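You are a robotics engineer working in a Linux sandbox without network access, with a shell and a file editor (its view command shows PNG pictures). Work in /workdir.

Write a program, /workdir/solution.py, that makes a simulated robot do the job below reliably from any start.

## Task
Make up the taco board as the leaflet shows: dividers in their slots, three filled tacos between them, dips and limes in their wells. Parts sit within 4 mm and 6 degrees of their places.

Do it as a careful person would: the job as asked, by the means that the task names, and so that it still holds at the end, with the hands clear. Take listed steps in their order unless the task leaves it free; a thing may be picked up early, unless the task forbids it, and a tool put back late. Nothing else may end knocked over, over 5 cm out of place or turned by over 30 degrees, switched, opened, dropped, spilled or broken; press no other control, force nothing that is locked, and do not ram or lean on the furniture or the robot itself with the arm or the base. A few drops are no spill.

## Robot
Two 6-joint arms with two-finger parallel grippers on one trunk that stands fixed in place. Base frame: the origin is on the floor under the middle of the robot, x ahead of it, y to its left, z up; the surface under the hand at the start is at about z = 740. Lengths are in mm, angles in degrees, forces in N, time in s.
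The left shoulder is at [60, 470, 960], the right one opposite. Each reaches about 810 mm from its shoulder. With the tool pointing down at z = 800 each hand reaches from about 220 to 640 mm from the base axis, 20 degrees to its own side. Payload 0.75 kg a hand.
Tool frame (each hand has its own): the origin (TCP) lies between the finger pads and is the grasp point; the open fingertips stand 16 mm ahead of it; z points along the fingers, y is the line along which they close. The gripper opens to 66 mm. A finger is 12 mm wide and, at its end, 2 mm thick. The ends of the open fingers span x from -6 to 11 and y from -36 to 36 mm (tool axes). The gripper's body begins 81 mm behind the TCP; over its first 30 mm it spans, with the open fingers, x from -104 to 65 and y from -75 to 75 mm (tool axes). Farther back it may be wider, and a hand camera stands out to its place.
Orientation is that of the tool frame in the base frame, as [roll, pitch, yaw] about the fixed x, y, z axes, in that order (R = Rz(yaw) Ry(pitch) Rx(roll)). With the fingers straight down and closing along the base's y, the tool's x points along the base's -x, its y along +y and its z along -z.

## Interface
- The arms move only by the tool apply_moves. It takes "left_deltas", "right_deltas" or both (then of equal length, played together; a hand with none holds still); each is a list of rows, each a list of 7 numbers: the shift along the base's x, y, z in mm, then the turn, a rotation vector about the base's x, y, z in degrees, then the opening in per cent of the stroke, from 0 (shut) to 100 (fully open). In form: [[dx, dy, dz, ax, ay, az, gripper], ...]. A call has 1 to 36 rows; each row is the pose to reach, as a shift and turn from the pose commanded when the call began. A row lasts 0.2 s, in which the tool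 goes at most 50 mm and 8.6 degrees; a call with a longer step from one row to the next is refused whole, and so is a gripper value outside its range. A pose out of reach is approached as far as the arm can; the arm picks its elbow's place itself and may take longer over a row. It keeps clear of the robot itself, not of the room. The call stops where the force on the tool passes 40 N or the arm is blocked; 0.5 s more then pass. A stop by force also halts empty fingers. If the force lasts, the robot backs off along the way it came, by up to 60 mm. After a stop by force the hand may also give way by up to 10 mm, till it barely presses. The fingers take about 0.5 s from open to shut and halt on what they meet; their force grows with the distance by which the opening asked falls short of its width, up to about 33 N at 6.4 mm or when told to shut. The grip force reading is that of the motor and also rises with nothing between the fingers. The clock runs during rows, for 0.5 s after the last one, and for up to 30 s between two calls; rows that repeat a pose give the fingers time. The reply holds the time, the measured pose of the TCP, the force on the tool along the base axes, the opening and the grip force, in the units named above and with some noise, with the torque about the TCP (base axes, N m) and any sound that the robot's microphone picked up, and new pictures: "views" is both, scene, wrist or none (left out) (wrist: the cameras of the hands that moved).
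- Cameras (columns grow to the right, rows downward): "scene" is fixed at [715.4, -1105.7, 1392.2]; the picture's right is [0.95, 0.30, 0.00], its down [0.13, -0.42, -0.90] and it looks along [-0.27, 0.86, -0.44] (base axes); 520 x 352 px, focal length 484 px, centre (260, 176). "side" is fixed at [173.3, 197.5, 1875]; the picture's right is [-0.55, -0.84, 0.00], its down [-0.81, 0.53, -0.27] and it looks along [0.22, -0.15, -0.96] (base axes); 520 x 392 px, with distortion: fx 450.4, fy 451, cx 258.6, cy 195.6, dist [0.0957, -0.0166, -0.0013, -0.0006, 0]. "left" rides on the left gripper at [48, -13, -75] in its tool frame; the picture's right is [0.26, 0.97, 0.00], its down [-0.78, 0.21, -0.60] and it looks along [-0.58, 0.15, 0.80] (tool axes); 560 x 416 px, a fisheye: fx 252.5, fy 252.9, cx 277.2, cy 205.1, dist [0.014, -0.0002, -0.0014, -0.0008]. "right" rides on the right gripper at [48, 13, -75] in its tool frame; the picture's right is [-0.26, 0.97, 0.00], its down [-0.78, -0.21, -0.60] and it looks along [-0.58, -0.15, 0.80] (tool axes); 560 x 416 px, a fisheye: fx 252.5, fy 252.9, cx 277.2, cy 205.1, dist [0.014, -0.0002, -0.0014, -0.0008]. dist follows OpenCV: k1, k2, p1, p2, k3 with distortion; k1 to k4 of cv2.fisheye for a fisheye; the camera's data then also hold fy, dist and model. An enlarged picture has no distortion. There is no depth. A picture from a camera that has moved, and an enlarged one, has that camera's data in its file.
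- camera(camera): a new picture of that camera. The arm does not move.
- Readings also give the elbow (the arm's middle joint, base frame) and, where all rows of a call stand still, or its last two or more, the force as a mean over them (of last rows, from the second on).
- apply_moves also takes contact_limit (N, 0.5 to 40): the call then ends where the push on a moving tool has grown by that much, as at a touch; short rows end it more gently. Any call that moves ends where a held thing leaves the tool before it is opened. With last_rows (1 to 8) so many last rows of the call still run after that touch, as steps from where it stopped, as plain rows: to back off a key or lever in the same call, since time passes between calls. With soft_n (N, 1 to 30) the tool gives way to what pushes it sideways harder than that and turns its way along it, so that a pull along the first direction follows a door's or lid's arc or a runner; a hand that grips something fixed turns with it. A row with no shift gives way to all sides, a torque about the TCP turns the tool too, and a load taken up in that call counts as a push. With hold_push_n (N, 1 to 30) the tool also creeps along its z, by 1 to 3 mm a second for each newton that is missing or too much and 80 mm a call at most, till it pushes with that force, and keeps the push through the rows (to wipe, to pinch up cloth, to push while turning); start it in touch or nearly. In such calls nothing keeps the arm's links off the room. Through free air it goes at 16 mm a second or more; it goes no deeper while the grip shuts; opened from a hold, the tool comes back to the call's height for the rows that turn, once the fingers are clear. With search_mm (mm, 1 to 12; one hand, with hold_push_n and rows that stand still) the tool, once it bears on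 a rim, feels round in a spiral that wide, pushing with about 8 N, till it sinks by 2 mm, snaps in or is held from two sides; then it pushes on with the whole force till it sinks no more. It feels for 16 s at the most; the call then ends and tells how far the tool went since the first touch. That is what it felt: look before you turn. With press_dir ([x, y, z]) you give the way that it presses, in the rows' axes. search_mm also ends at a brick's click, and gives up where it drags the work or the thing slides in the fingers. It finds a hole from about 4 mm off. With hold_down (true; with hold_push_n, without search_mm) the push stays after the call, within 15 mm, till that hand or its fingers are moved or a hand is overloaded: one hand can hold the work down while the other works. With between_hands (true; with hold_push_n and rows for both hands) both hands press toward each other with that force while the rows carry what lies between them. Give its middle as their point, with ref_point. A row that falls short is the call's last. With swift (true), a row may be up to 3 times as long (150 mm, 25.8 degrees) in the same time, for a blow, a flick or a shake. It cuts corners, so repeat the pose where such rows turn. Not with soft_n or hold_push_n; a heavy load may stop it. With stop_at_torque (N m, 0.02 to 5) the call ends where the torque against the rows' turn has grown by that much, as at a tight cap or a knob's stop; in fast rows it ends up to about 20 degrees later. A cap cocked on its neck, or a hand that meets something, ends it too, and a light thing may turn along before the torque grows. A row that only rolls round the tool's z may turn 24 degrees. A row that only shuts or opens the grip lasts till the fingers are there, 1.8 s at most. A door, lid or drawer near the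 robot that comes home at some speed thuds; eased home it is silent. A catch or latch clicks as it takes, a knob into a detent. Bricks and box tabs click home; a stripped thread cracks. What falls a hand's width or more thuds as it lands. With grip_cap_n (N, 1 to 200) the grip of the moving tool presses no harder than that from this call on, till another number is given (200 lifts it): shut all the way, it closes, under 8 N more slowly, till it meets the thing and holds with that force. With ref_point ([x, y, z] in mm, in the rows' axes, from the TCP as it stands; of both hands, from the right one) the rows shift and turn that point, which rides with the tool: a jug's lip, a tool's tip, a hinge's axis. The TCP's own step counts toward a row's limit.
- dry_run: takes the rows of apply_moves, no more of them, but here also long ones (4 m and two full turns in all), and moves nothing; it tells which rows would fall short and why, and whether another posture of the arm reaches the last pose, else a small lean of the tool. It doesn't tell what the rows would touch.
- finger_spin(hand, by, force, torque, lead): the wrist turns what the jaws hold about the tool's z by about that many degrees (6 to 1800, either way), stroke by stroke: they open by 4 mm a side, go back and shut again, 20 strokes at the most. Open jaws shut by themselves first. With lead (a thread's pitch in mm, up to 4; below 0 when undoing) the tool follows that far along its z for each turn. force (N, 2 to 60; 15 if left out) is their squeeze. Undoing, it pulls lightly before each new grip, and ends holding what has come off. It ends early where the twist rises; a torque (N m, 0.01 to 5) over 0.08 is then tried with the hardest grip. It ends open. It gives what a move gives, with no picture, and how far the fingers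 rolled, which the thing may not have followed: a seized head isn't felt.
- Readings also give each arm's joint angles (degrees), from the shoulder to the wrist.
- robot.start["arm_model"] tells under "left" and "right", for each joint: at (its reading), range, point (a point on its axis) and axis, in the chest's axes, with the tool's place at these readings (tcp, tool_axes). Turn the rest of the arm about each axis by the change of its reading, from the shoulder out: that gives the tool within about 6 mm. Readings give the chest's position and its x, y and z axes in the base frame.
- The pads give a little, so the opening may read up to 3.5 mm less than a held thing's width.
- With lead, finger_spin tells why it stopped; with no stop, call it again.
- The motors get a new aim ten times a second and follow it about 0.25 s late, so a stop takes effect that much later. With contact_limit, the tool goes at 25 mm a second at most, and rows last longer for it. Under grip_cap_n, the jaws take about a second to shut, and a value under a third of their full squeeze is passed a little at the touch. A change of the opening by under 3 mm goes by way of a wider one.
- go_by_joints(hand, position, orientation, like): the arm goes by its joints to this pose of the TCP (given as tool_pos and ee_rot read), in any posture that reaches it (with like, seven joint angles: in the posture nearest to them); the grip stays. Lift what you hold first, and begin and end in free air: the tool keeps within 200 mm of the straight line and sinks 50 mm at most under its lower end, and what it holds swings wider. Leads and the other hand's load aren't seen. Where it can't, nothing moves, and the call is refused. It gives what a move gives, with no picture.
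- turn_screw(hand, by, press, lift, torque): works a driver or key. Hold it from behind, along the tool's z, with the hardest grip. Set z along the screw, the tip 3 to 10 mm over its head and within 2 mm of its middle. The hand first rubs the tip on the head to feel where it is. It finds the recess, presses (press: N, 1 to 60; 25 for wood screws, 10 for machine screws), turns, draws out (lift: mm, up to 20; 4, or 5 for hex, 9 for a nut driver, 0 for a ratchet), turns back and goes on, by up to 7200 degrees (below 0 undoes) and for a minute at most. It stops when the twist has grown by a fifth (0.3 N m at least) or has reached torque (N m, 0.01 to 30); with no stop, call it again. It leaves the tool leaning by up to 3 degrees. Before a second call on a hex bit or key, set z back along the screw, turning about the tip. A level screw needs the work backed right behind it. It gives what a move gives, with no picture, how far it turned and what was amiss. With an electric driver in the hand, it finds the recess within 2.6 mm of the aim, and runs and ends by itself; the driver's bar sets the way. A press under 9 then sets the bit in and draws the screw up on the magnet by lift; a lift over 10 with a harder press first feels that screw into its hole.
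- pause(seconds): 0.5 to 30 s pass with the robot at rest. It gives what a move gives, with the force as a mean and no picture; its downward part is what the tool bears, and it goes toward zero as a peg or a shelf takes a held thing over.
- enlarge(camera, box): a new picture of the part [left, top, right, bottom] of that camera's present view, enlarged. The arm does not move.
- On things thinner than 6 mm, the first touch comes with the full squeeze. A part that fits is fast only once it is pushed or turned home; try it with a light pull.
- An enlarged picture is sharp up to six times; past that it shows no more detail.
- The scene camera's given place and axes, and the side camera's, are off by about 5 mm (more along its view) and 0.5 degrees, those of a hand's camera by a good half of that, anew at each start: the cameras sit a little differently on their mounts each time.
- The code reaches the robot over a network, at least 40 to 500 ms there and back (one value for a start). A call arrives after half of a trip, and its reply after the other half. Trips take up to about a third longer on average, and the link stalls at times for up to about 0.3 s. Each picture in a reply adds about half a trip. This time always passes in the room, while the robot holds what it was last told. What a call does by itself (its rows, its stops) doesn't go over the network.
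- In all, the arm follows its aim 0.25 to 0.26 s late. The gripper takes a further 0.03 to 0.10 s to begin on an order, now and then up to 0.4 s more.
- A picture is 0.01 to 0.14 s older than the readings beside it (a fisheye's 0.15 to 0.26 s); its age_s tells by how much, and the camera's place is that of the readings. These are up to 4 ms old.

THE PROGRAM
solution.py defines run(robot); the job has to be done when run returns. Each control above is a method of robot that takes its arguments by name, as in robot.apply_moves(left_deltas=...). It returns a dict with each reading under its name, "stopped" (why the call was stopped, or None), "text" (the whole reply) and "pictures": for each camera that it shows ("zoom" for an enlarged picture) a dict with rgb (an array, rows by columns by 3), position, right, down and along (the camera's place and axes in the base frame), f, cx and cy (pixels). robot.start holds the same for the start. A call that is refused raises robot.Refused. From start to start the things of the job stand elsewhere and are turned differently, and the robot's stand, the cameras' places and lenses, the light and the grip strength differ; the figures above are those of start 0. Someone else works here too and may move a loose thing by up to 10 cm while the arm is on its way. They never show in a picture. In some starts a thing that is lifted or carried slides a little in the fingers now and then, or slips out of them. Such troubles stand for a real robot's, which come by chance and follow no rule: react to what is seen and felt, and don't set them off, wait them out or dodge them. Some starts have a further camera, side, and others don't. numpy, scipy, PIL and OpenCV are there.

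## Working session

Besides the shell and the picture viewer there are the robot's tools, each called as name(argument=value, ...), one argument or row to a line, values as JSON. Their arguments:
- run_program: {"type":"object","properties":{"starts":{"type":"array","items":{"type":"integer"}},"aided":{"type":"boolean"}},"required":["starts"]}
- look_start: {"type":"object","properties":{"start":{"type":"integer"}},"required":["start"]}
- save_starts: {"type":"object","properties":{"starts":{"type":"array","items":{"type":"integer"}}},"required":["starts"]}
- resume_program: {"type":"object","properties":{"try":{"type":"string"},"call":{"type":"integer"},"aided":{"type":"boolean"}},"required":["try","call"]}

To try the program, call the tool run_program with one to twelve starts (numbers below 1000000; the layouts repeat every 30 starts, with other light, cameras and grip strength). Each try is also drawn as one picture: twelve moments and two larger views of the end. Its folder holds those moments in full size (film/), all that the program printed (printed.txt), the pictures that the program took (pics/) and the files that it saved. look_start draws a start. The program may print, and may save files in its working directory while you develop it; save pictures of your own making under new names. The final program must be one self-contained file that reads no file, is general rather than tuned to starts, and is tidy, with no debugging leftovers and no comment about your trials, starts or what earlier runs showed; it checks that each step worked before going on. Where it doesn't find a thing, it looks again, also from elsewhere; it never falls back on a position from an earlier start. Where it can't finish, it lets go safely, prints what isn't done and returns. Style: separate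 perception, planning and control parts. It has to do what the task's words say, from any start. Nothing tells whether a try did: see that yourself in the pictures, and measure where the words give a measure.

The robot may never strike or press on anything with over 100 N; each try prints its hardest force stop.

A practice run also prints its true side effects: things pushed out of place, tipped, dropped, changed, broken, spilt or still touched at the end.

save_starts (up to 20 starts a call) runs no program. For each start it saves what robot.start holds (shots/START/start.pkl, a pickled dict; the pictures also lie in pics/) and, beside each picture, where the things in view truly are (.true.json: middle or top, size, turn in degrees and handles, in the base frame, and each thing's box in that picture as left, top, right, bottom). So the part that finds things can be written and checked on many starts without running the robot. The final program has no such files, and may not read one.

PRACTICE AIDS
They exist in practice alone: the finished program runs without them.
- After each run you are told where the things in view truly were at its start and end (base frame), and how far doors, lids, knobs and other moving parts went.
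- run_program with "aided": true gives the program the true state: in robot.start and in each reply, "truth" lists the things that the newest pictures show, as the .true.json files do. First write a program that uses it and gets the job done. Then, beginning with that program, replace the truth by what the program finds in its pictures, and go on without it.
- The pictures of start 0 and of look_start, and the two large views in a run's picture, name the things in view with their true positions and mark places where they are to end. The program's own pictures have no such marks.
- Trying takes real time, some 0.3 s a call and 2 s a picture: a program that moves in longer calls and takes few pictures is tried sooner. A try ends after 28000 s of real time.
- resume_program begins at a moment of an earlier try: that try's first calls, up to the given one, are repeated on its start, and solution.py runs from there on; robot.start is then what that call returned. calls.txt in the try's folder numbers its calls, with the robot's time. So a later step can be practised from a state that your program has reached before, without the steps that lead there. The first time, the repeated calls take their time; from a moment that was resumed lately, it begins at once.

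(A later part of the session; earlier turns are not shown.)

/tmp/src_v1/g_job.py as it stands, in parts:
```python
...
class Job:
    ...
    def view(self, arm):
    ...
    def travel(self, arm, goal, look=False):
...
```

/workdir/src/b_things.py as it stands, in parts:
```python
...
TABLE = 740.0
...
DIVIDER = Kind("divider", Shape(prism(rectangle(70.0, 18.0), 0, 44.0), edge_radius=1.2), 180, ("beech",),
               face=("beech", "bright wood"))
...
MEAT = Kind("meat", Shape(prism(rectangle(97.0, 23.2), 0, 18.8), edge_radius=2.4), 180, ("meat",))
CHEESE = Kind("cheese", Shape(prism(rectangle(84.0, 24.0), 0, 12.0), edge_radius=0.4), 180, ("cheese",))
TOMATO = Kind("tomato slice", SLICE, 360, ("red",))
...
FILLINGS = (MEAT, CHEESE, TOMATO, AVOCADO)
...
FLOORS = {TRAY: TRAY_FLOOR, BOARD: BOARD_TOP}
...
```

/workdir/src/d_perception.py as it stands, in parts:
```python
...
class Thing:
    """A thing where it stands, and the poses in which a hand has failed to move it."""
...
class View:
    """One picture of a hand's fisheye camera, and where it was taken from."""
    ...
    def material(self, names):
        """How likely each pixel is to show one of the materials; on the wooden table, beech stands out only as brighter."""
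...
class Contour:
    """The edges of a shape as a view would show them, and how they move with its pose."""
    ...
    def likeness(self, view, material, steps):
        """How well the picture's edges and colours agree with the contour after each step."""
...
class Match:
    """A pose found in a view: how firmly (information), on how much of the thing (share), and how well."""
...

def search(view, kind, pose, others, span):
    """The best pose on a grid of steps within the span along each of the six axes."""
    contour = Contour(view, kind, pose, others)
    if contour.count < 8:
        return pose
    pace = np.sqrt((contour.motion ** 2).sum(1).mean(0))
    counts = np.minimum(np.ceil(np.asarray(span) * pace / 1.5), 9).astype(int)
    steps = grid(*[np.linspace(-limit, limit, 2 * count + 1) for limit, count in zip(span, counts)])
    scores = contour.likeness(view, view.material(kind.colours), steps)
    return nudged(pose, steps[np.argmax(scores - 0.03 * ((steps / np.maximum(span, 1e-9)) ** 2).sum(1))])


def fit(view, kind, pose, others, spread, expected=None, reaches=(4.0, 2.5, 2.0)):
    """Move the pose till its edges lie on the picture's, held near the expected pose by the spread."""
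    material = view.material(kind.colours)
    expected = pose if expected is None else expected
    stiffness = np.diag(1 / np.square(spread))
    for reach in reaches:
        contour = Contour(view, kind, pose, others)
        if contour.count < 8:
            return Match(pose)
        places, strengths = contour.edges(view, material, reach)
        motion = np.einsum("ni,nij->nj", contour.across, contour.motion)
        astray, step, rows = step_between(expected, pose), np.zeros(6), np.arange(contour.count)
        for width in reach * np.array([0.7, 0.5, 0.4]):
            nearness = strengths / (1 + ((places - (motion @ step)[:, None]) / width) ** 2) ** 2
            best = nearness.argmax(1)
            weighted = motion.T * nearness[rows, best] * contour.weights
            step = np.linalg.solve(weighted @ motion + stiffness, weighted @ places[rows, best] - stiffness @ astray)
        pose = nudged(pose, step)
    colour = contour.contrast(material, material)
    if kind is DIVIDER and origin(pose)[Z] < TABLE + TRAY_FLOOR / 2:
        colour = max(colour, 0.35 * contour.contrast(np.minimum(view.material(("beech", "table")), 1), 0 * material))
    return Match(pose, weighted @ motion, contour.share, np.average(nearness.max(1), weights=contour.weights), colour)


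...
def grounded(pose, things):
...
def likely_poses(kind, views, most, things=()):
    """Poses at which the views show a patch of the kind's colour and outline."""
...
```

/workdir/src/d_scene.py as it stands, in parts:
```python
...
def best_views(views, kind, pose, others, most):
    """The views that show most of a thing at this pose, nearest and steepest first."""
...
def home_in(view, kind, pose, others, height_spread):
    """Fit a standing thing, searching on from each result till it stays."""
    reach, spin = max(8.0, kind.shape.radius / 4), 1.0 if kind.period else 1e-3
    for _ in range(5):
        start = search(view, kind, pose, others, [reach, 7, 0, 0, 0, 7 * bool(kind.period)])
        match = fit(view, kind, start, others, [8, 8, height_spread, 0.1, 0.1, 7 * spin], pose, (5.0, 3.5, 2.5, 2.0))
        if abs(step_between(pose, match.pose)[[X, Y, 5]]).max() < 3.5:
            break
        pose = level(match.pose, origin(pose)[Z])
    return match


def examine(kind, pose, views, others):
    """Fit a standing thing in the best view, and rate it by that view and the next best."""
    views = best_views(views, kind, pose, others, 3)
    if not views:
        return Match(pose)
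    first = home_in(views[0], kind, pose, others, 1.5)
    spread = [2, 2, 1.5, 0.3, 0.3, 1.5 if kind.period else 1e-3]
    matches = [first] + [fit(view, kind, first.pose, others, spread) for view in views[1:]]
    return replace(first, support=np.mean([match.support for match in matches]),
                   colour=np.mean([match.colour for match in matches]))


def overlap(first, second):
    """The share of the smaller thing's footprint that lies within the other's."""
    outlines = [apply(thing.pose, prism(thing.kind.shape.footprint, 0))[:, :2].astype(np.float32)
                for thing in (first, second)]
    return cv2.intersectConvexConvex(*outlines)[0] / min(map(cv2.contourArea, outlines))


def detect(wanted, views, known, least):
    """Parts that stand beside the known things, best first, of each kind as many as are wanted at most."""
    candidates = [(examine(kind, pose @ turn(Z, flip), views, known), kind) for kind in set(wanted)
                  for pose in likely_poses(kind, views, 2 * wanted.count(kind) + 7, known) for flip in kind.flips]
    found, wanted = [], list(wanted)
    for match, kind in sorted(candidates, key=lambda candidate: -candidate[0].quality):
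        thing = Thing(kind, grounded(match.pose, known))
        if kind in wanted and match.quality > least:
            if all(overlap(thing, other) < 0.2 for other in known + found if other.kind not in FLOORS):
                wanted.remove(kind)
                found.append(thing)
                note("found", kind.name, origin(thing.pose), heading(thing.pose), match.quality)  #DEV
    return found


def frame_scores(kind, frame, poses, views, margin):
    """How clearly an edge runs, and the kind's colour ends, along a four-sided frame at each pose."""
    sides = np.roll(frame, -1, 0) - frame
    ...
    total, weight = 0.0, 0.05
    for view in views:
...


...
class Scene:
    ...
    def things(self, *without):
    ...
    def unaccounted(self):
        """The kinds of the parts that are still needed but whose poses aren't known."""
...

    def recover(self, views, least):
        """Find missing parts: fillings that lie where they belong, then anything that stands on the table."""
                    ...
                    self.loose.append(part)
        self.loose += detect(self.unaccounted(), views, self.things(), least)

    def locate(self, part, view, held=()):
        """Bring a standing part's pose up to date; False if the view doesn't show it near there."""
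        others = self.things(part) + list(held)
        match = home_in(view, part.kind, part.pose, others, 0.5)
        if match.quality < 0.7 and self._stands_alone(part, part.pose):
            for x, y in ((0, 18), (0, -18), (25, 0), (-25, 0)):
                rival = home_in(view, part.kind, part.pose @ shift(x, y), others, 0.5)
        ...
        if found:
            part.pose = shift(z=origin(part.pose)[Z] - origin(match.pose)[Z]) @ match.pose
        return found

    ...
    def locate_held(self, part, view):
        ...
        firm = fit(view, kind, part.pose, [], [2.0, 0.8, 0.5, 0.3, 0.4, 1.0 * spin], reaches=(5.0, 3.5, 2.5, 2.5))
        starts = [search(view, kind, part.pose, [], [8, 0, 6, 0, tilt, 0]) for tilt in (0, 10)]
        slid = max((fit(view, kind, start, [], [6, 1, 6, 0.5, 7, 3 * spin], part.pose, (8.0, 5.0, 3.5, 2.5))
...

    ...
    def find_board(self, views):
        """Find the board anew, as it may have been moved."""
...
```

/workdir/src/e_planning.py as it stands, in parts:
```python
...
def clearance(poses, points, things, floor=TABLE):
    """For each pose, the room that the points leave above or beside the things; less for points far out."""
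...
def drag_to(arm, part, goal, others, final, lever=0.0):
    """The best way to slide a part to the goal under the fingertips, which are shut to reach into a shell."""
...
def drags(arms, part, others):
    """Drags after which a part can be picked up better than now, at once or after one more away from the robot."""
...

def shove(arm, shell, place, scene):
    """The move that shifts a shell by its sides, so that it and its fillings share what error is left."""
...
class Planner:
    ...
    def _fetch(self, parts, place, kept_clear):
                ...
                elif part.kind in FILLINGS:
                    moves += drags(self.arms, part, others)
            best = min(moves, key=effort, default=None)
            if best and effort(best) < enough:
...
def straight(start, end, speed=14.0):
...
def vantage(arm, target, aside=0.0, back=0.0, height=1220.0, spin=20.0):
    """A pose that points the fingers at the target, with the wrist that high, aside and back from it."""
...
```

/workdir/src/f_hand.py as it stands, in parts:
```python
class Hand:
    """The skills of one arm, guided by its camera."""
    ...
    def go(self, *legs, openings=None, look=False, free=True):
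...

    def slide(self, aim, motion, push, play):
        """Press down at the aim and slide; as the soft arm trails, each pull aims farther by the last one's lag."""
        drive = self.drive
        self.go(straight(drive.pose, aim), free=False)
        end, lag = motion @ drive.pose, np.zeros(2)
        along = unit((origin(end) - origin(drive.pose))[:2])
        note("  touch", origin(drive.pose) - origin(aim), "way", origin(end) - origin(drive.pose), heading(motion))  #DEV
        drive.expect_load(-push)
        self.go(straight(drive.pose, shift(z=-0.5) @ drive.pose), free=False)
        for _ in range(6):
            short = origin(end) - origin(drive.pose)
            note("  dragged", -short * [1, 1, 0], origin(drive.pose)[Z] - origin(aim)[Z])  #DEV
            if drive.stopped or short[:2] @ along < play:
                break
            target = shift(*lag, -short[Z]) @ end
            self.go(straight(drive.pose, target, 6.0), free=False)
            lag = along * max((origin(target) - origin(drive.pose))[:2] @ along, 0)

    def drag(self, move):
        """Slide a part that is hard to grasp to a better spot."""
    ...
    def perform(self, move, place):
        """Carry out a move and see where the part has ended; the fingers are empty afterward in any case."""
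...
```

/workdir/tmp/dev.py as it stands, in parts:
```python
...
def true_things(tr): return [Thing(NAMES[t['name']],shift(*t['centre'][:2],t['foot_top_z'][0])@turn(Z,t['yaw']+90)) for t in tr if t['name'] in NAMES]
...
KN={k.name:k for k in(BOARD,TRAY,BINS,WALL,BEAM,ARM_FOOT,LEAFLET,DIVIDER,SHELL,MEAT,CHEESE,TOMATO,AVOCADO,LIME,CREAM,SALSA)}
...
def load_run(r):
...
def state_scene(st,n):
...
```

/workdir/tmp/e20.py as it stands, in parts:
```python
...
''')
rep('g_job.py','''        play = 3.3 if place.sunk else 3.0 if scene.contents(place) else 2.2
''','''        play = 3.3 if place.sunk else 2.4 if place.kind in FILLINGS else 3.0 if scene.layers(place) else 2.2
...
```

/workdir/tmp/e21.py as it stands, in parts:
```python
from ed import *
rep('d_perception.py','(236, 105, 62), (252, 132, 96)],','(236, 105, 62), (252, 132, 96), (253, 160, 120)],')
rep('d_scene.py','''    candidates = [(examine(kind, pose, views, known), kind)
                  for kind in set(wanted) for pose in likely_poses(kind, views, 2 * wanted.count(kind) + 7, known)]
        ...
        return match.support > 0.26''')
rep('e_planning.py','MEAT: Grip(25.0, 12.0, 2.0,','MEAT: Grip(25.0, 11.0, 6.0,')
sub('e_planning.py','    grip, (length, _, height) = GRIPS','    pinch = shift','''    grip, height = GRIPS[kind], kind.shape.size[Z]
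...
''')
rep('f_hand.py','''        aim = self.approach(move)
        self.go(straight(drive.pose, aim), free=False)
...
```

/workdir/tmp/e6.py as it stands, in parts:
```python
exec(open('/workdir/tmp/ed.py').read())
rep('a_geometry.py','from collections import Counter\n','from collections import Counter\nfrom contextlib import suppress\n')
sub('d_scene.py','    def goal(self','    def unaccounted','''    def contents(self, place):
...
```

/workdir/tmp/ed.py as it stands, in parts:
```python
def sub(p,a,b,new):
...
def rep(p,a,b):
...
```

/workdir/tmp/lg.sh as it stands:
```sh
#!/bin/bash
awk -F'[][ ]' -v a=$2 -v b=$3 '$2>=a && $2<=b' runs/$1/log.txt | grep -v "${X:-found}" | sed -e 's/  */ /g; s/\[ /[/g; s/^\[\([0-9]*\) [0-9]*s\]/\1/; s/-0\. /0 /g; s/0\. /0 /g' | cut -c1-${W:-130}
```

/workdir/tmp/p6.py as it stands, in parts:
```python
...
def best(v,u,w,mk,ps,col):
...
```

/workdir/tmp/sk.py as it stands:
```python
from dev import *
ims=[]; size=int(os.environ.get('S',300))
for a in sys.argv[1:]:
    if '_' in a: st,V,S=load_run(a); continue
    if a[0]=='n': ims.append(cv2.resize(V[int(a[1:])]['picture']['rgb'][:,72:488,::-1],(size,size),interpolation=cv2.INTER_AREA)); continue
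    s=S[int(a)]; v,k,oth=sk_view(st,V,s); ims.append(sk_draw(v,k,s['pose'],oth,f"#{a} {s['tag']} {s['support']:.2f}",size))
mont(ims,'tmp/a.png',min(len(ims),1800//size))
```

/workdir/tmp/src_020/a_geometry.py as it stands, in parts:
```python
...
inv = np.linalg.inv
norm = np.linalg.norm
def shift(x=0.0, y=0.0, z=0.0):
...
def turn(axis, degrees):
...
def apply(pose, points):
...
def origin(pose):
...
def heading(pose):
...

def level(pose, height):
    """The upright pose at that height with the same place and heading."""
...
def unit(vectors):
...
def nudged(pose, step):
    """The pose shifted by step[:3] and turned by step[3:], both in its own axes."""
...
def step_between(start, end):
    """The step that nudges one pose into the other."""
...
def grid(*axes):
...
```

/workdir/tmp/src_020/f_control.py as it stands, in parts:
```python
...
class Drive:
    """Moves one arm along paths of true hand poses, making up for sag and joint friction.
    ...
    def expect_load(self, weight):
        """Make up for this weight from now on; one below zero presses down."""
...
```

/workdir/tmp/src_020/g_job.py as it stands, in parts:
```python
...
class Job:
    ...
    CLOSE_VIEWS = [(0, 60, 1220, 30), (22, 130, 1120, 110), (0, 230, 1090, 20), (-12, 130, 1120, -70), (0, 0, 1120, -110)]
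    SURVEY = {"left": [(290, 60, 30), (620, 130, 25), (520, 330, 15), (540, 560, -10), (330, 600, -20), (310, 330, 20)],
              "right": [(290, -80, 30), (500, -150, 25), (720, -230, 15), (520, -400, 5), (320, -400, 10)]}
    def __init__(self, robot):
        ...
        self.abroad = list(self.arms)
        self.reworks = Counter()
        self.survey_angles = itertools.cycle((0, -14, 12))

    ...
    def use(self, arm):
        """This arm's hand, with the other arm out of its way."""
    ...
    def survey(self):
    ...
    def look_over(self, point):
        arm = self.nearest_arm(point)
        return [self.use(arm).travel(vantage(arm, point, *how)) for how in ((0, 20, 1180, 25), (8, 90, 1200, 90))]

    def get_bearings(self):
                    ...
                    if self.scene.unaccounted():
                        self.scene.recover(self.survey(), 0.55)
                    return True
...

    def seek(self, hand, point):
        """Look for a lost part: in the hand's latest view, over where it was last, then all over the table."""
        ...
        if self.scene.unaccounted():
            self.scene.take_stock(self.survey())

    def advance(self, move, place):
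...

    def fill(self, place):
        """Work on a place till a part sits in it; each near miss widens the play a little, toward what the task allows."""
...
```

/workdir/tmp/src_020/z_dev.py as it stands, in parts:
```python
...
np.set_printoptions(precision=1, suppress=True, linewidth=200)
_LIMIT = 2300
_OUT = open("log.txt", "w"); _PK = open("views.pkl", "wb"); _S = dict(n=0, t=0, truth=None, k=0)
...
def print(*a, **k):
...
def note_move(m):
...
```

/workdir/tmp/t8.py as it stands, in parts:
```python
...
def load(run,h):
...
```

```bash
cd /workdir && grep -n "search(" src/*.py | cut -c1-110; cat > tmp/e22.py <<'EOF'
from ed import *
import re
sub('d_perception.py','def search(view','def fit(view','''def search(views, kind, pose, others, span):
    """The best pose on a grid of steps within the span along each of the six axes."""
    contours = {view: contour for view in views if (contour := Contour(view, kind, pose, others)).count >= 8}
    if not contours:
        return pose
    pace = np.max([np.sqrt((contour.motion ** 2).sum(1).mean(0)) for contour in contours.values()], 0)
    counts = np.minimum(np.ceil(np.asarray(span) * pace / 1.5), 9).astype(int)
    steps = grid(*[np.linspace(-limit, limit, 2 * count + 1) for limit, count in zip(span, counts)])
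    scores = np.mean([contour.likeness(view, view.material(kind.colours), steps) for view, contour in contours.items()], 0)
    return nudged(pose, steps[np.argmax(scores - 0.03 * ((steps / np.maximum(span, 1e-9)) ** 2).sum(1))])


''')
p='/workdir/src/d_scene.py'; s=open(p).read().replace('search(view,','search([view],'); open(p,'w').write(s)
rep('d_scene.py','''        pose = level(match.pose, origin(pose)[Z])
    return match
''','''        pose = at_height(match.pose, origin(pose)[Z])
    return match
''')
s=open(p).read().replace('part.pose = shift(z=origin(part.pose)[Z] - origin(match.pose)[Z]) @ match.pose','part.pose = at_height(match.pose, origin(part.pose)[Z])'); open(p,'w').write(s)
rep('a_geometry.py','''def level(pose, height):''','''def tilt(pose):
    return np.degrees(np.arccos(min(pose[Z, Z], 1.0)))


def at_height(pose, height):
    return shift(z=height - origin(pose)[Z]) @ pose


def level(pose, height):''')
s=open(p).read().replace('[8, 0, 6, 0, tilt, 0]) for tilt in (0, 10)','[8, 0, 6, 0, pitch, 0]) for pitch in (0, 10)'); open(p,'w').write(s)
sub('d_scene.py','def examine(','def overlap(','''def rated(kind, pose, views, others):
    """How well the views, on average, show the thing at about this pose."""
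    matches = [fit(view, kind, pose, others, [2, 2, 1.5, 0.3, 0.3, 1.5 if kind.period else 1e-3]) for view in views]
    return Match(pose, support=np.mean([match.support for match in matches]),
                 colour=np.mean([match.colour for match in matches]))


def examine(kind, pose, views, others):
    """Fit a standing thing in the best view, and rate it by that view and the next best."""
    views = best_views(views, kind, pose, others, 3)
    return rated(kind, home_in(views[0], kind, pose, others, 1.5).pose, views, others) if views else Match(pose)


def triangulate(kind, pose, views, others):
    """Fit a filling that may lie tilted and at any height, in several views at once."""
    for span in (14, 10, 6):
        pose = search(views, kind, pose, others, [span, span, span, 0, 0, 0])
        pose = search(views, kind, pose, others, [0, 0, 0, 0, span, span])
    for _ in range(4):
        matches = [fit(view, kind, pose, others, [6, 6, 6, 8, 6, 6], reaches=(4.0, 2.5)) for view in views]
        pull = sum(match.information @ step_between(pose, match.pose) for match in matches)
        pose = nudged(pose, np.linalg.solve(sum(match.information for match in matches) + 0.01 * np.eye(6), pull))
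    if tilt(pose) > 100:
        pose = pose @ shift(z=kind.shape.size[Z]) @ turn(Y, 180)
    return rated(kind, pose, views, others)


def examine_fallen(kind, flat, views, others):
    """The match of a filling as it has come to lie, if that is clearly better than this one of it lying flat."""
    views, middle = best_views(views, kind, flat.pose, (), 3), shift(z=kind.shape.size[Z] / 2)
    if kind not in FILLINGS or len(views) < 2:
        return None
    match = max((triangulate(kind, shift(z=rise) @ flat.pose @ middle @ turn(X, roll) @ inv(middle), views, others)
                 for rise, roll in ((10, 0), (40, 0), (10, -45), (10, 45), (10, -90))), key=lambda match: match.quality)
    aloft = tilt(match.pose) > 6 or origin(match.pose)[Z] > origin(grounded(match.pose, others))[Z] + 6
    note("  fallen", kind.name, origin(match.pose), tilt(match.pose), match.quality, "flat", flat.quality)  #DEV
    return match if aloft and match.quality > flat.quality + 0.08 else None


''')
sub('d_scene.py','def detect(','    found, wanted = [], list(wanted)','''def detect(wanted, views, known, least, fallen=False):
    """Parts beside the known things, or fallen on to them, best first, of each kind as many as are wanted at most."""
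    candidates = []
    for kind in set(wanted):
        for rank, pose in enumerate(likely_poses(kind, views, 2 * wanted.count(kind) + 7, known)):
            for flip in kind.flips:
                flat = examine(kind, pose @ turn(Z, flip), views, known)
                tumbled = fallen and (rank < 2 or flat.quality > 0.45) and examine_fallen(kind, flat, views, known)
                candidates.append((tumbled or replace(flat, pose=grounded(flat.pose, known)), kind, bool(tumbled)))
''')
sub('d_scene.py','    for match, kind in sorted(candidates','                wanted.remove(kind)','''    for match, kind, tumbled in sorted(candidates, key=lambda candidate: -candidate[0].quality):
        thing = Thing(kind, match.pose)
        if kind in wanted and match.quality > least:
            if not any(norm(thing.middle - other.middle) < 12 if tumbled else overlap(thing, other) > 0.2
                       for other in known + found if other.kind not in FLOORS):
''')
rep('d_scene.py','    def recover(self, views, least):','    def recover(self, views, least, fallen=False):')
rep('d_scene.py','views, self.things(), least)','views, self.things(), least, fallen)')
sub('g_job.py','    def seek(self','    def fill(','''    def seek(self, point):
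        """Look for a lost part over where it was last, then all over the table."""
        self.scene.recover(self.look_over(np.append(point[:2], TABLE)), 0.7, fallen=True)
        if self.scene.unaccounted():
            self.take_stock()

    def take_stock(self):
        views = self.survey()
        self.scene.take_stock(views)
        self.scene.recover(views, 0.7, fallen=True)

    def advance(self, move, place):
        """Make one move toward filling a place; after a setback, find out how things stand."""
        hand, part, start, scene = self.use(move.arm), move.part, move.part.pose, self.scene
        elusive, self.shifted = self.shifted is part, None
        note_move(move)  #DEV
        try:
            hand.perform(move, place)
        except Setback as setback:
            print(f"Looking again: {setback}.")
            if isinstance(setback, BoardAstray):
                scene.find_board(self.look_over(scene.board.middle))
            elif not isinstance(setback, Shifted):
                part.failures.append(start @ move.grasp)
            elif elusive:
                scene.loose.remove(part)
            else:
                self.shifted = part
            if part not in scene.loose:
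                way = origin(part.pose) - origin(start)
                self.seek(origin(part.pose) - unit(way) * min(norm(way) / 2, 60))

''')
rep('g_job.py','''                    scene.take_stock(self.survey())
''','''                    self.take_stock()
''')
rep('g_job.py','''        self.reworks = Counter()
''','''        self.reworks, self.shifted = Counter(), None
''')
rep('g_job.py','''        return [self.use(arm).travel(vantage(arm, point, *how)) for how in ((0, 20, 1180, 25), (8, 90, 1200, 90))]''','''        return [self.use(arm).travel(vantage(arm, point, *how)) for how in self.LOOKS_OVER]''')
rep('g_job.py','''    SURVEY = {''','''    LOOKS_OVER = [(-10, 70, 1180, -30), (0, 20, 1180, 25), (10, 90, 1200, 90)]
    SURVEY = {''')
rep('e_planning.py','''def shove(arm, shell''','''def topples(arms, part, others):
    """Drags across the top of a filling that has fallen on its side, to lay it flat."""
    top = apply(part.pose, part.kind.shape.corners)[:, Z].max()
    flat = shift(*part.middle[:2], top - part.kind.shape.size[Z]) @ turn(Z, heading(part.pose))
    for arm, way in itertools.product(arms, (-30, 30)):
        move = drag_to(arm, Thing(part.kind, flat, part.failures), flat @ shift(y=way), others, False)
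        room = clearance(move.goal[None], part.kind.shape.points, others)[0]
        yield replace(move, cost=move.cost + max(-room, 0), part=part, grasp=inv(part.pose) @ flat @ move.grasp,
                      goal=move.goal @ inv(flat) @ part.pose)


def shove(arm, shell''')
rep('e_planning.py','''                    moves += drags(self.arms, part, others)
''','''                    moves += (topples if tilt(part.pose) > 50 else drags)(self.arms, part, others)
''')
open('/workdir/src/z_dev.py','a').write('''
_DROP = 0.0; _rng = np.random.default_rng()
_send0, _carry0 = Drive._send, Hand.carry
def _carry(self, goal):
    self.drive._drop = self.load.kind in FILLINGS and _rng.random() < _DROP
    _carry0(self, goal)
def _send(self, aims, look=False, **o):
    if not getattr(self, "_drop", False): return _send0(self, aims, look, **o)
    self._drop = False; k = int(_rng.uniform(0.4, 0.85) * len(aims)); aims = [np.append(a[:6], self.opening + 9 if i >= k else a[6]) for i, a in enumerate(aims[:k + 4])]
    _send0(self, aims); self.lost_hold = True; note("  DROPPED", origin(self.pose))
Drive._send, Hand.carry = _send, _carry
''')
EOF
cd tmp && python3 e22.py && cd .. && sed -i 's/^_DROP = 0.0/_DROP = 0.3/; s/^_LIMIT = 2300/_LIMIT = 2200/' src/z_dev.py && ./build.sh && cat > tmp/fal.py <<'EOF'
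from dev import *
import dev
def note(*a): print('   ',*[round(float(x),2) if isinstance(x,(float,np.floating)) else x for x in a])
dev.note=note
def test(r,n_state,ks,kind,drop=None):
    st,V,S=load_run(r); n=min(st['states'],key=lambda k:abs(k-n_state)); arms,sc=state_scene(st,n); A={a.side:a for a in arms}
    views=[View(A[V[k]['side']],V[k]['joints'],V[k]['opening'],V[k]['picture']) for k in ks if k in V]
    known=[t for t in sc.things() if not(t.kind is kind and norm(t.middle[:2]-drop)<30)]
    t0=time.time(); detect([kind],views,known,0.7,True); print(r,len(views),round(time.time()-t0))
if __name__=='__main__':
    test('020_start48',246,[245,246],MEAT,[540,-183]); test('020_start35',333,range(321,334),TOMATO,[0,0]); test('020_start62',224,range(224,227),CHEESE,[460,-176])
EOF
OMP_NUM_THREADS=1 python3 tmp/fal.py
```

```text
src/d_perception.py:227:def search(view, kind, pose, others, span):
src/d_scene.py:7:            start = search(view, BOARD, guess, others, [span, span, 0, 0, 0, span / 3.5])
src/d_scene.py:91:        start = search(view, kind, pose, others, [reach, 7, 0, 0, 0, 7 * bool(kind.period)])
src/d_scene.py:275:                start = search(view, TRAY_RIM, tray.pose, others, [14, 14, 0, 0, 0, 4])
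src/d_scene.py:300:        starts = [search(view, kind, part.pose, [], [8, 0, 6, 0, tilt, 0]) for tilt in (0, 
src/d_scene.py:330:            start = search(view, part.kind, part.pose, others, [5, 4, 0, 0, 0, 3])
2154 solution.py
      fallen meat [ 534.34 -180.02  767.75] 26.51 1.33 flat 1.16
      fallen meat [ 531.53 -180.24  768.01] 18.03 1.19 flat 1.1
      fallen meat [ 531.54 -180.24  767.98] 18.04 1.2 flat 1.1
      fallen meat [ 534.35 -180.01  767.75] 26.49 1.33 flat 0.97
    found meat [ 534.34 -180.02  767.75] 6.12 1.33
020_start48 2 3
      fallen tomato slice [ 635.53 -395.99  756.67] 19.6 0.57 flat 0.0
      fallen tomato slice [ 624.33 -377.85  760.84] 15.37 0.67 flat 0.0
      fallen tomato slice [ 310.88 -303.93  738.73] 2.8 0.91 flat 0.47
      fallen tomato slice [ 302.95 -311.82  749.89] 92.57 0.76 flat 0.59
      fallen tomato slice [ 312.64 -306.28  737.94] 49.09 0.76 flat 0.55
      fallen tomato slice [ 311.68 -307.7   748.08] 7.42 0.61 flat 0.47
      fallen tomato slice [ 300.9  -299.75  733.81] 8.71 0.73 flat 0.64
      fallen tomato slice [ 311.45 -303.54  739.67] 3.54 0.91 flat 0.47
      fallen tomato slice [ 634.92 -386.65  760.42] 80.58 0.8 flat 0.47
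    found tomato slice [ 634.92 -386.65  760.42] -85.01 0.8
020_start35 11 6
      fallen cheese [ 476.76 -122.21  746.56] 0.39 1.39 flat 1.38
      fallen cheese [ 458.42 -169.9   745.93] 4.68 1.53 flat 1.34
      fallen cheese [ 476.8  -122.2   746.46] 0.29 1.39 flat 1.38
      fallen cheese [ 458.36 -169.89  746.3 ] 4.19 1.53 flat 1.34
      fallen cheese [ 476.78 -122.2   746.49] 0.3 1.39 flat 1.38
      fallen cheese [ 458.35 -169.89  746.21] 4.35 1.54 flat 1.34
    found cheese [ 458.18 -170.22  744.  ] -2.84 1.34
020_start62 2 6
```

```bash
cd /workdir && cat > tmp/e23.py <<'EOF'
from ed import *
sub('d_scene.py','def examine_fallen(','def overlap(','''def examine_fallen(kind, pose, views, others):
    """Fit a filling near a standing pose, however it may have come to lie."""
    views, middle = best_views(views, kind, pose, (), 3), shift(z=kind.shape.size[Z] / 2)
    if len(views) < 2:
        return Match(pose)
    return max((triangulate(kind, shift(z=rise) @ pose @ middle @ turn(X, roll) @ inv(middle), views, others)
                for rise, roll in ((10, 0), (45, 0), (10, -45), (10, 45), (10, -90))), key=lambda match: match.quality)


''')
sub('d_scene.py','def detect(','def frame_scores(','''def sightings_of(kind, count, views, known, fallen):
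    """Parts of a kind that the views may show, each with its quality and whether it lies tilted or on something."""
    for rank, pose in enumerate(likely_poses(kind, views, 2 * count + 7, known)):
        for flip in kind.flips:
            flat = examine(kind, pose @ turn(Z, flip), views, known)
            yield flat.quality, Thing(kind, grounded(flat.pose, known)), False
            if fallen and kind in FILLINGS and (rank < 2 or flat.quality > 0.45):
                match = examine_fallen(kind, flat.pose, views, known)
                lying = grounded(match.pose, known)
                note("  fallen", kind.name, origin(match.pose), tilt(match.pose), match.quality, "flat", flat.quality)  #DEV
                if tilt(match.pose) < 7 and origin(match.pose)[Z] < origin(lying)[Z] + 6:
                    yield match.quality - 0.05, Thing(kind, lying), False
                elif match.quality > 0.9:
                    yield match.quality - 0.1, Thing(kind, match.pose), True


def detect(wanted, views, known, least, fallen=False):
    """Parts beside the known things, or fallen on to them, best first, of each kind as many as are wanted at most."""
    sightings = [sighting for kind in set(wanted) for sighting in sightings_of(kind, wanted.count(kind), views, known, fallen)]
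    found, wanted = [], list(wanted)
    for quality, part, aloft in sorted(sightings, key=lambda sighting: -sighting[0]):
        rivals = [other for other in known + found
                  if other.kind not in FLOORS and (not aloft or part.kind.colours[0] in other.kind.colours)]
        if part.kind in wanted and quality > least and all(overlap(part, other) < 0.2 + 0.3 * aloft for other in rivals):
            wanted.remove(part.kind)
            found.append(part)
            note("found", part.kind.name, origin(part.pose), heading(part.pose), tilt(part.pose), quality)  #DEV
    return found


''')
rep('g_job.py','self.scene.recover(self.survey(), 0.55)','self.scene.recover(self.survey(), 0.55, fallen=True)')
EOF
cd tmp && python3 e23.py && cd .. && ./build.sh && OMP_NUM_THREADS=1 python3 tmp/fal.py | grep -v fallen; tmp/lg.sh 020_start62 292 345 | grep -E "move|RESULT|touch|drop" | cut -c1-150 | head -24; tmp/lg.sh 020_start39 0 400 | grep -E "REVIEW shell|RESULT shell"
```

```text
2160 solution.py
    found meat [ 534.34 -180.02  767.75] 6.12 26.51 1.23
020_start48 2 3
    found tomato slice [ 311.45 -303.54  740.  ] 115.13 0.0 0.86
020_start35 11 5
    found cheese [ 458.35 -169.89  744.  ] -2.68 0.0 1.49
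020_start62 2 5
294 touch [-0.4 -0.6 1.3] way [-2. -0.5 0 ] 0.0
298 RESULT cheese [-3.2 0.9 -0.3 -3.1] [0.7 -0.5 -1. -1.9]
298 move cheese left drag-final 0.51 0.0 [560.5 77.5 786.3] [562.5 77. 786.3] [180 0 -24.] [-5.5 0 14.4]
302 touch [-0.2 0.7 -0.2] way [1.5 -0.5 0 ] -0.0
306 RESULT cheese [-1.7 0.1 -0.3 -3.2] [4.1 -1.2 -1. -2. ]
306 move cheese left drag-final 0.52 0.0 [562.3 76.3 786.3] [561.3 76.8 786.3] [180 0 -24.] [-5.5 0 14.4]
310 touch [0.6 -0.4 -0.7] way [-1.5 1. 0 ] 0.0
314 RESULT cheese [-3.1 0.9 -0.2 -3.2] [3.9 -0.9 -1. -2.2]
314 move tomato slice left carry-final 0.87 39.0 [343.8 99.9 740 ] [564.9 211.6 798.6] [0 0 -8.] [0.4 0 4.4]
324 above [0.2 -1.4 -0.1] [-0.2 0.3 0 ] drop 11.25
326 RESULT tomato slice [1. -0.9 -0.3 0.5] [0.8 0.8 -0.3 -0.3] [1.3 -0.2 -0.4 -0.6]
327 move avocado slice right carry 1.66 39.0 [384.2 -205.8 744. ] [330 -16. 740.] [180 0 0.] [0 0 4.]
337 move avocado slice left carry-final 1.07 39.0 [329.4 -14.6 740 ] [564.5 143.8 799. ] [0 0 -8.] [0.4 0 4.4]
102 RESULT shell [0.2 0.6 -0.1 0.2]
113 RESULT shell [0.3 0.4 -0.1 -0.2]
124 RESULT shell [3.1 -0.5 0 -0.1]
134 RESULT shell [-0.3 0.1 -0.4 -0.5]
390 REVIEW shell [0.8 1. -0.1 1.1]
390 REVIEW shell [-0.7 -1.3 -0.1 -2.2]
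390 REVIEW shell [0 -1.2 -0.4 0.3]
```

```bash
cd /workdir && cat > tmp/lay.py <<'EOF'
from dev import *
for r in sorted(glob.glob('runs/'+sys.argv[1])):
    st,V,S=load_run(r[5:]); B=None; o=[]
    for k,s in S.items():
        tr=V[s['n']]['truth']
        if s['tag']=='board' and tr: B=(s['n'],s['pose'])
        if s['tag']=='layer' and B and B[0]==s['n']:
            T=true_things(tr); D=[t for t in T if t.kind is DIVIDER]; mine=apply(B[1],np.array([[33,34,0.]]))[0]
            if len(D)<4: continue
            off=np.mean([origin(d.pose) for d in D],0)-mine; c=[t for t in T if t.kind is KN[s['kind']]]
            if not c: continue
            t=min(c,key=lambda t:norm(origin(t.pose)-origin(s['pose']))); e=(origin(s['pose'])+off-origin(t.pose))[:2]; p=(origin(s['expected'])+off-origin(t.pose))[:2]
            if norm(e)<20 and max(norm(e),norm(p))>2: o.append(f"#{k}{s['kind'][0]} {e[0]:.0f},{e[1]:.0f}/{p[0]:.0f},{p[1]:.0f} {s['support']:.2f}")
            else: o.append('.')
    print(r[-2:],'  '.join(o))
EOF
python3 tmp/lay.py '020_start[346][289]' ; S=300 python3 tmp/sk.py 020_start62 $(grep "layer meat" runs/020_start62/log.txt | grep -E "^\[(298|306|314) " | sed 's/.*#\([0-9]*\).*/\1/')
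```

```text
39 .  .  .  .  .  .  .  .  .  #217m 1,-2/1,-1 0.51  .  .  .
42 .  .  .  .  .  .  .  .  .  .
48 .  .  .  .  .  .  .  .  .  .  .  .  .  .  .  .  .  .  .
49 
62 .  .  #163m 3,-1/2,-1 0.45  #167m 2,-2/3,-1 0.39  #171m 1,-3/1,-3 0.30  #175m 2,-2/1,-3 0.41  #179m 5,-1/2,-1 0.46  #183m 6,-1/6,-1 0.44  #187m 2,-1/5,-1 0.38  #191m 3,-1/2,-1 0.37  #195m 5,-2/2,-1 0.50  #199m 6,-2/5,-2 0.53  #203m 4,-2/5,-2 0.45  .  .  .  .  #251m 2,-2/5,-2 0.47  .
```

View /workdir/tmp/a.png

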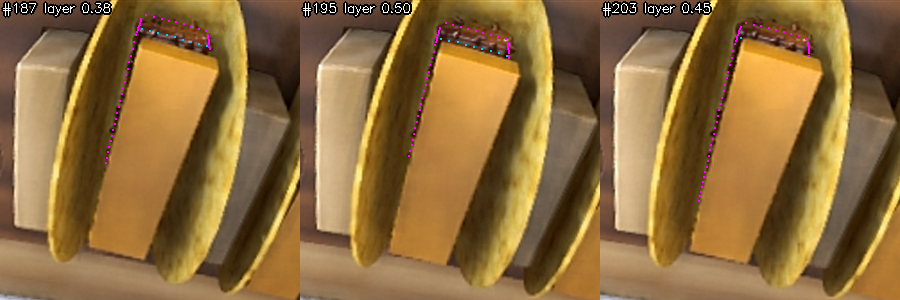

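```bash
cd /workdir && tmp/lg.sh 020_start62 262 296 | grep -E "RESULT|touch|drop" | cut -c1-120; python3 tmp/nud.py '020*' 2>&1 | cut -c1-150 | head -30
```

```text
272 above [-0.7 0 -0.9] [0.1 0.4 -0.1] drop 21.75
274 RESULT cheese [1. 2.4 -0.5 -3.3] [0.9 1.1 -1. -1.9]
278 touch [0.5 -0.3 -0.1] way [-1. -1.5 0 ] 0.0
282 RESULT cheese [-1.7 3. -0.3 -2.9] [-0.2 -0.4 -1. -3.7]
286 touch [0.3 -0.7 -0.6] way [1. -2.5 0 ] -0.0
290 RESULT cheese [-1.1 1.1 -0.3 -3.2] [4.1 -0.5 -1. -2.3]
294 touch [-0.4 -0.6 1.3] way [-2. -0.5 0 ] 0.0
2039 230 cheese seen 0.1 0.7 -0.2 -1.3 > -0.6 0.4 -0.2 -1.1 | C(2.2,0.9,-2°)>(-0.6,-2.3,-2°)
2039 248 cheese seen 0.9 -1.3 0.6 0.4 > 0.6 -2.6 0.6 -0.4 |
2039 277 avocado seen 0.8 1.1 -0.7 0.4 > 299 1149s] PRINT Looki |
2042 234 cheese seen -0.9 -0.5 -0.1 0.3 > -1.2 -0.4 -0.1 0.2 | C(3.0,1.0,2°)>(1.0,3.0,2°)
2048 158 meat seen -2.8 0.7 -0.7 -0.1 > 0.5 -0.3 -0.9 -0.3 | M(-4.6,1.1,0°)>(-0.5,0.2,0°)
2048 348 cheese seen -2.3 0.3 0. 0.5 > 0.5 0.5 -0.2 0.9 |
2048 379 cheese seen 0.5 0.5 -0.2 0.9 > 1. 1.1 -0.2 0.7 |
2048 388 cheese seen 1. 1.1 -0.2 0.7 > 1.1 0.8 -0.2 0.8 |
2048 394 cheese seen 1.1 0.8 -0.2 0.8 > 1.1 0.7 -0.2 1. |
2048 473 tomato seen -0. -3.1 0. 1. > -1.3 -1. 0. 0.8 | C(-1.0,-2.9,2°)>(-1.3,0.1,2°)
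2062 274 cheese seen 0.9 1.1 -1. -1.9 > -0.2 -0.4 -1. -3.7 | C(1.6,2.6,-4°)>(-0.5,3.6,-3°)
2062 282 cheese seen -0.2 -0.4 -1. -3.7 > 4.1 -0.5 -1. -2.3 | M(0.6,2.6,-1°)>(0.6,0.6,-1°) C(-0.5,3.6,-3°)>(-0.4,1.6,-4°)
2062 290 cheese seen 4.1 -0.5 -1. -2.3 > 0.7 -0.5 -1. -1.9 | C(-0.4,1.6,-4°)>(-2.4,1.5,-4°)
2062 298 cheese seen 0.7 -0.5 -1. -1.9 > 4.1 -1.2 -1. -2. | C(-2.4,1.5,-4°)>(-0.4,0.6,-4°)
2062 306 cheese seen 4.1 -1.2 -1. -2. > 3.9 -0.9 -1. -2.2 | C(-0.4,0.6,-4°)>(-2.4,0.5,-4°)
```

```bash
cd /workdir && tmp/lg.sh 020_start48 370 402 | grep -E "RESULT|touch|drop|dragged|move" | cut -c1-130;  tmp/lg.sh 020_start39 222 258 | grep -E "RESULT|touch|drop|dragged" | cut -c1-120
```

```text
377 above [0.4 -0.6 2.8] [0 0.3 0 ] drop 28.5
379 RESULT cheese [1.2 -4.5 -0.3 0.9] [0.5 0.5 -0.2 0.9]
379 move cheese left drag-final 0.21 0.0 [489.1 67.8 786.9] [488.4 70.9 786.9] [-15. 0 -16.] [5.6 -1.5 13.7]
384 touch [0 -1.8 1.7] way [-0.7 3.1 0 ] -0.0
385 dragged [0.8 -3.1 0 ] 1.34
386 dragged [0.1 -1. 0 ] 1.65
387 dragged [0.3 0.9 0 ] 1.75
388 RESULT cheese [0.2 -3. 0.2 1.1] [1. 1.1 -0.2 0.7]
388 move cheese left drag-final 0.16 0.0 [488.5 69. 786.9] [488.1 70.6 786.9] [-15. 0 -8.] [5.7 -1.5 12.8]
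392 touch [1.6 -1.6 6.2] way [-0.3 1.5 0 ] 0.0
393 dragged [-2. 0.4 0 ] 1.01
394 RESULT cheese [0.5 -3.1 0.2 0.8] [1.1 0.8 -0.2 0.8]
394 move cheese left drag-final 0.16 0.0 [488.6 68.9 786.9] [487.8 71. 786.9] [-15. 0 -8.] [5.7 -1.5 12.8]
401 touch [0.6 -1.2 1. ] way [-0.8 2.1 0 ] -0.0
402 dragged [0.5 -1.7 0 ] 0.97
228 above [0.4 0.2 0.2] [0.1 0.1 0.2] drop 23.25
230 RESULT cheese [2.7 1.9 0.2 -1.1] [0.1 0.7 -0.2 -1.3]
234 touch [-0.5 -0.8 -0.1] way [-2.1 -1.9 0 ] 0.0
235 dragged [2.5 2.5 0 ] -1.25
236 dragged [1.8 1.9 0 ] -0.65
237 dragged [-2. -1. -0.] -0.45
238 RESULT cheese [-0.9 -1.3 0.2 -0.8] [-0.6 0.4 -0.2 -1.1]
246 above [0.5 -0.2 0.9] [0.3 -0.6 0.2] drop 24.0
248 RESULT cheese [2.1 -1.3 0.5 -0.3] [0.9 -1.3 0.6 0.4]
253 touch [1.4 -1.1 2.9] way [-1. 1. 0.] 0.0
254 dragged [0.5 -0.2 0 ] -0.39
255 RESULT cheese [1. -1.2 0.8 -0.2] [0.6 -2.6 0.6 -0.4]
```

```bash
cd /workdir && cat > tmp/e24.py <<'EOF'
from ed import *
sub('f_hand.py','    def slide(self','    def drag(self','''    def slide(self, aim, motion, push, play):
        """Press down at the aim and slide; as the soft arm trails, each pull aims a little farther than the last."""
        drive = self.drive
        self.go(straight(drive.pose, aim), free=False)
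        note("  touch", origin(drive.pose) - origin(aim), "way", origin(motion @ drive.pose) - origin(drive.pose), heading(motion))  #DEV
        drive.expect_load(-push)
        self.go(straight(drive.pose, at_height(drive.pose, min(origin(drive.pose)[Z], origin(aim)[Z] + 2) - 0.5)), free=False)
        end, lead = motion @ drive.pose, 0.0
        along = unit((origin(end) - origin(drive.pose))[:2])
        for _ in range(6):
            self.go(straight(drive.pose, at_height(shift(*lead * along) @ end, origin(drive.pose)[Z]), 6.0), free=False)
            short = (origin(end) - origin(drive.pose))[:2] @ along
            note("  dragged", origin(drive.pose) - origin(end), origin(drive.pose)[Z] - origin(aim)[Z])  #DEV
            if drive.stopped or short < play:
                return
            lead += 0.5 * short

''')
rep('d_scene.py','''            others = self.things(part)
            start = search([view], part.kind, part.pose, others, [5, 4, 0, 0, 0, 3])
            match = fit(view, part.kind, start, others, [3, 3, 0.4, 0.1, 0.1, 2], part.pose, (3.5, 2.5, 2.0))
''','''            others, lengthwise = self.things(part), 0.5 if part.kind is MEAT else 3.0  # the meat's ends hardly show
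            start = search([view], part.kind, part.pose, others, [1.5 * lengthwise, 4, 0, 0, 0, 3])
            match = fit(view, part.kind, start, others, [lengthwise, 3, 0.4, 0.1, 0.1, 2], part.pose, (3.5, 2.5, 2.0))
''')
EOF
cd tmp && python3 e24.py && cd .. && ./build.sh && export OMP_NUM_THREADS=1 && timeout 550 python3 tmp/mock.py 0 2>&1 | tail -3; cp -r src tmp/src_022
```

```text
2159 solution.py
move cream dip right True False 2.3
The taco board is made up.
873.3999999999987
```

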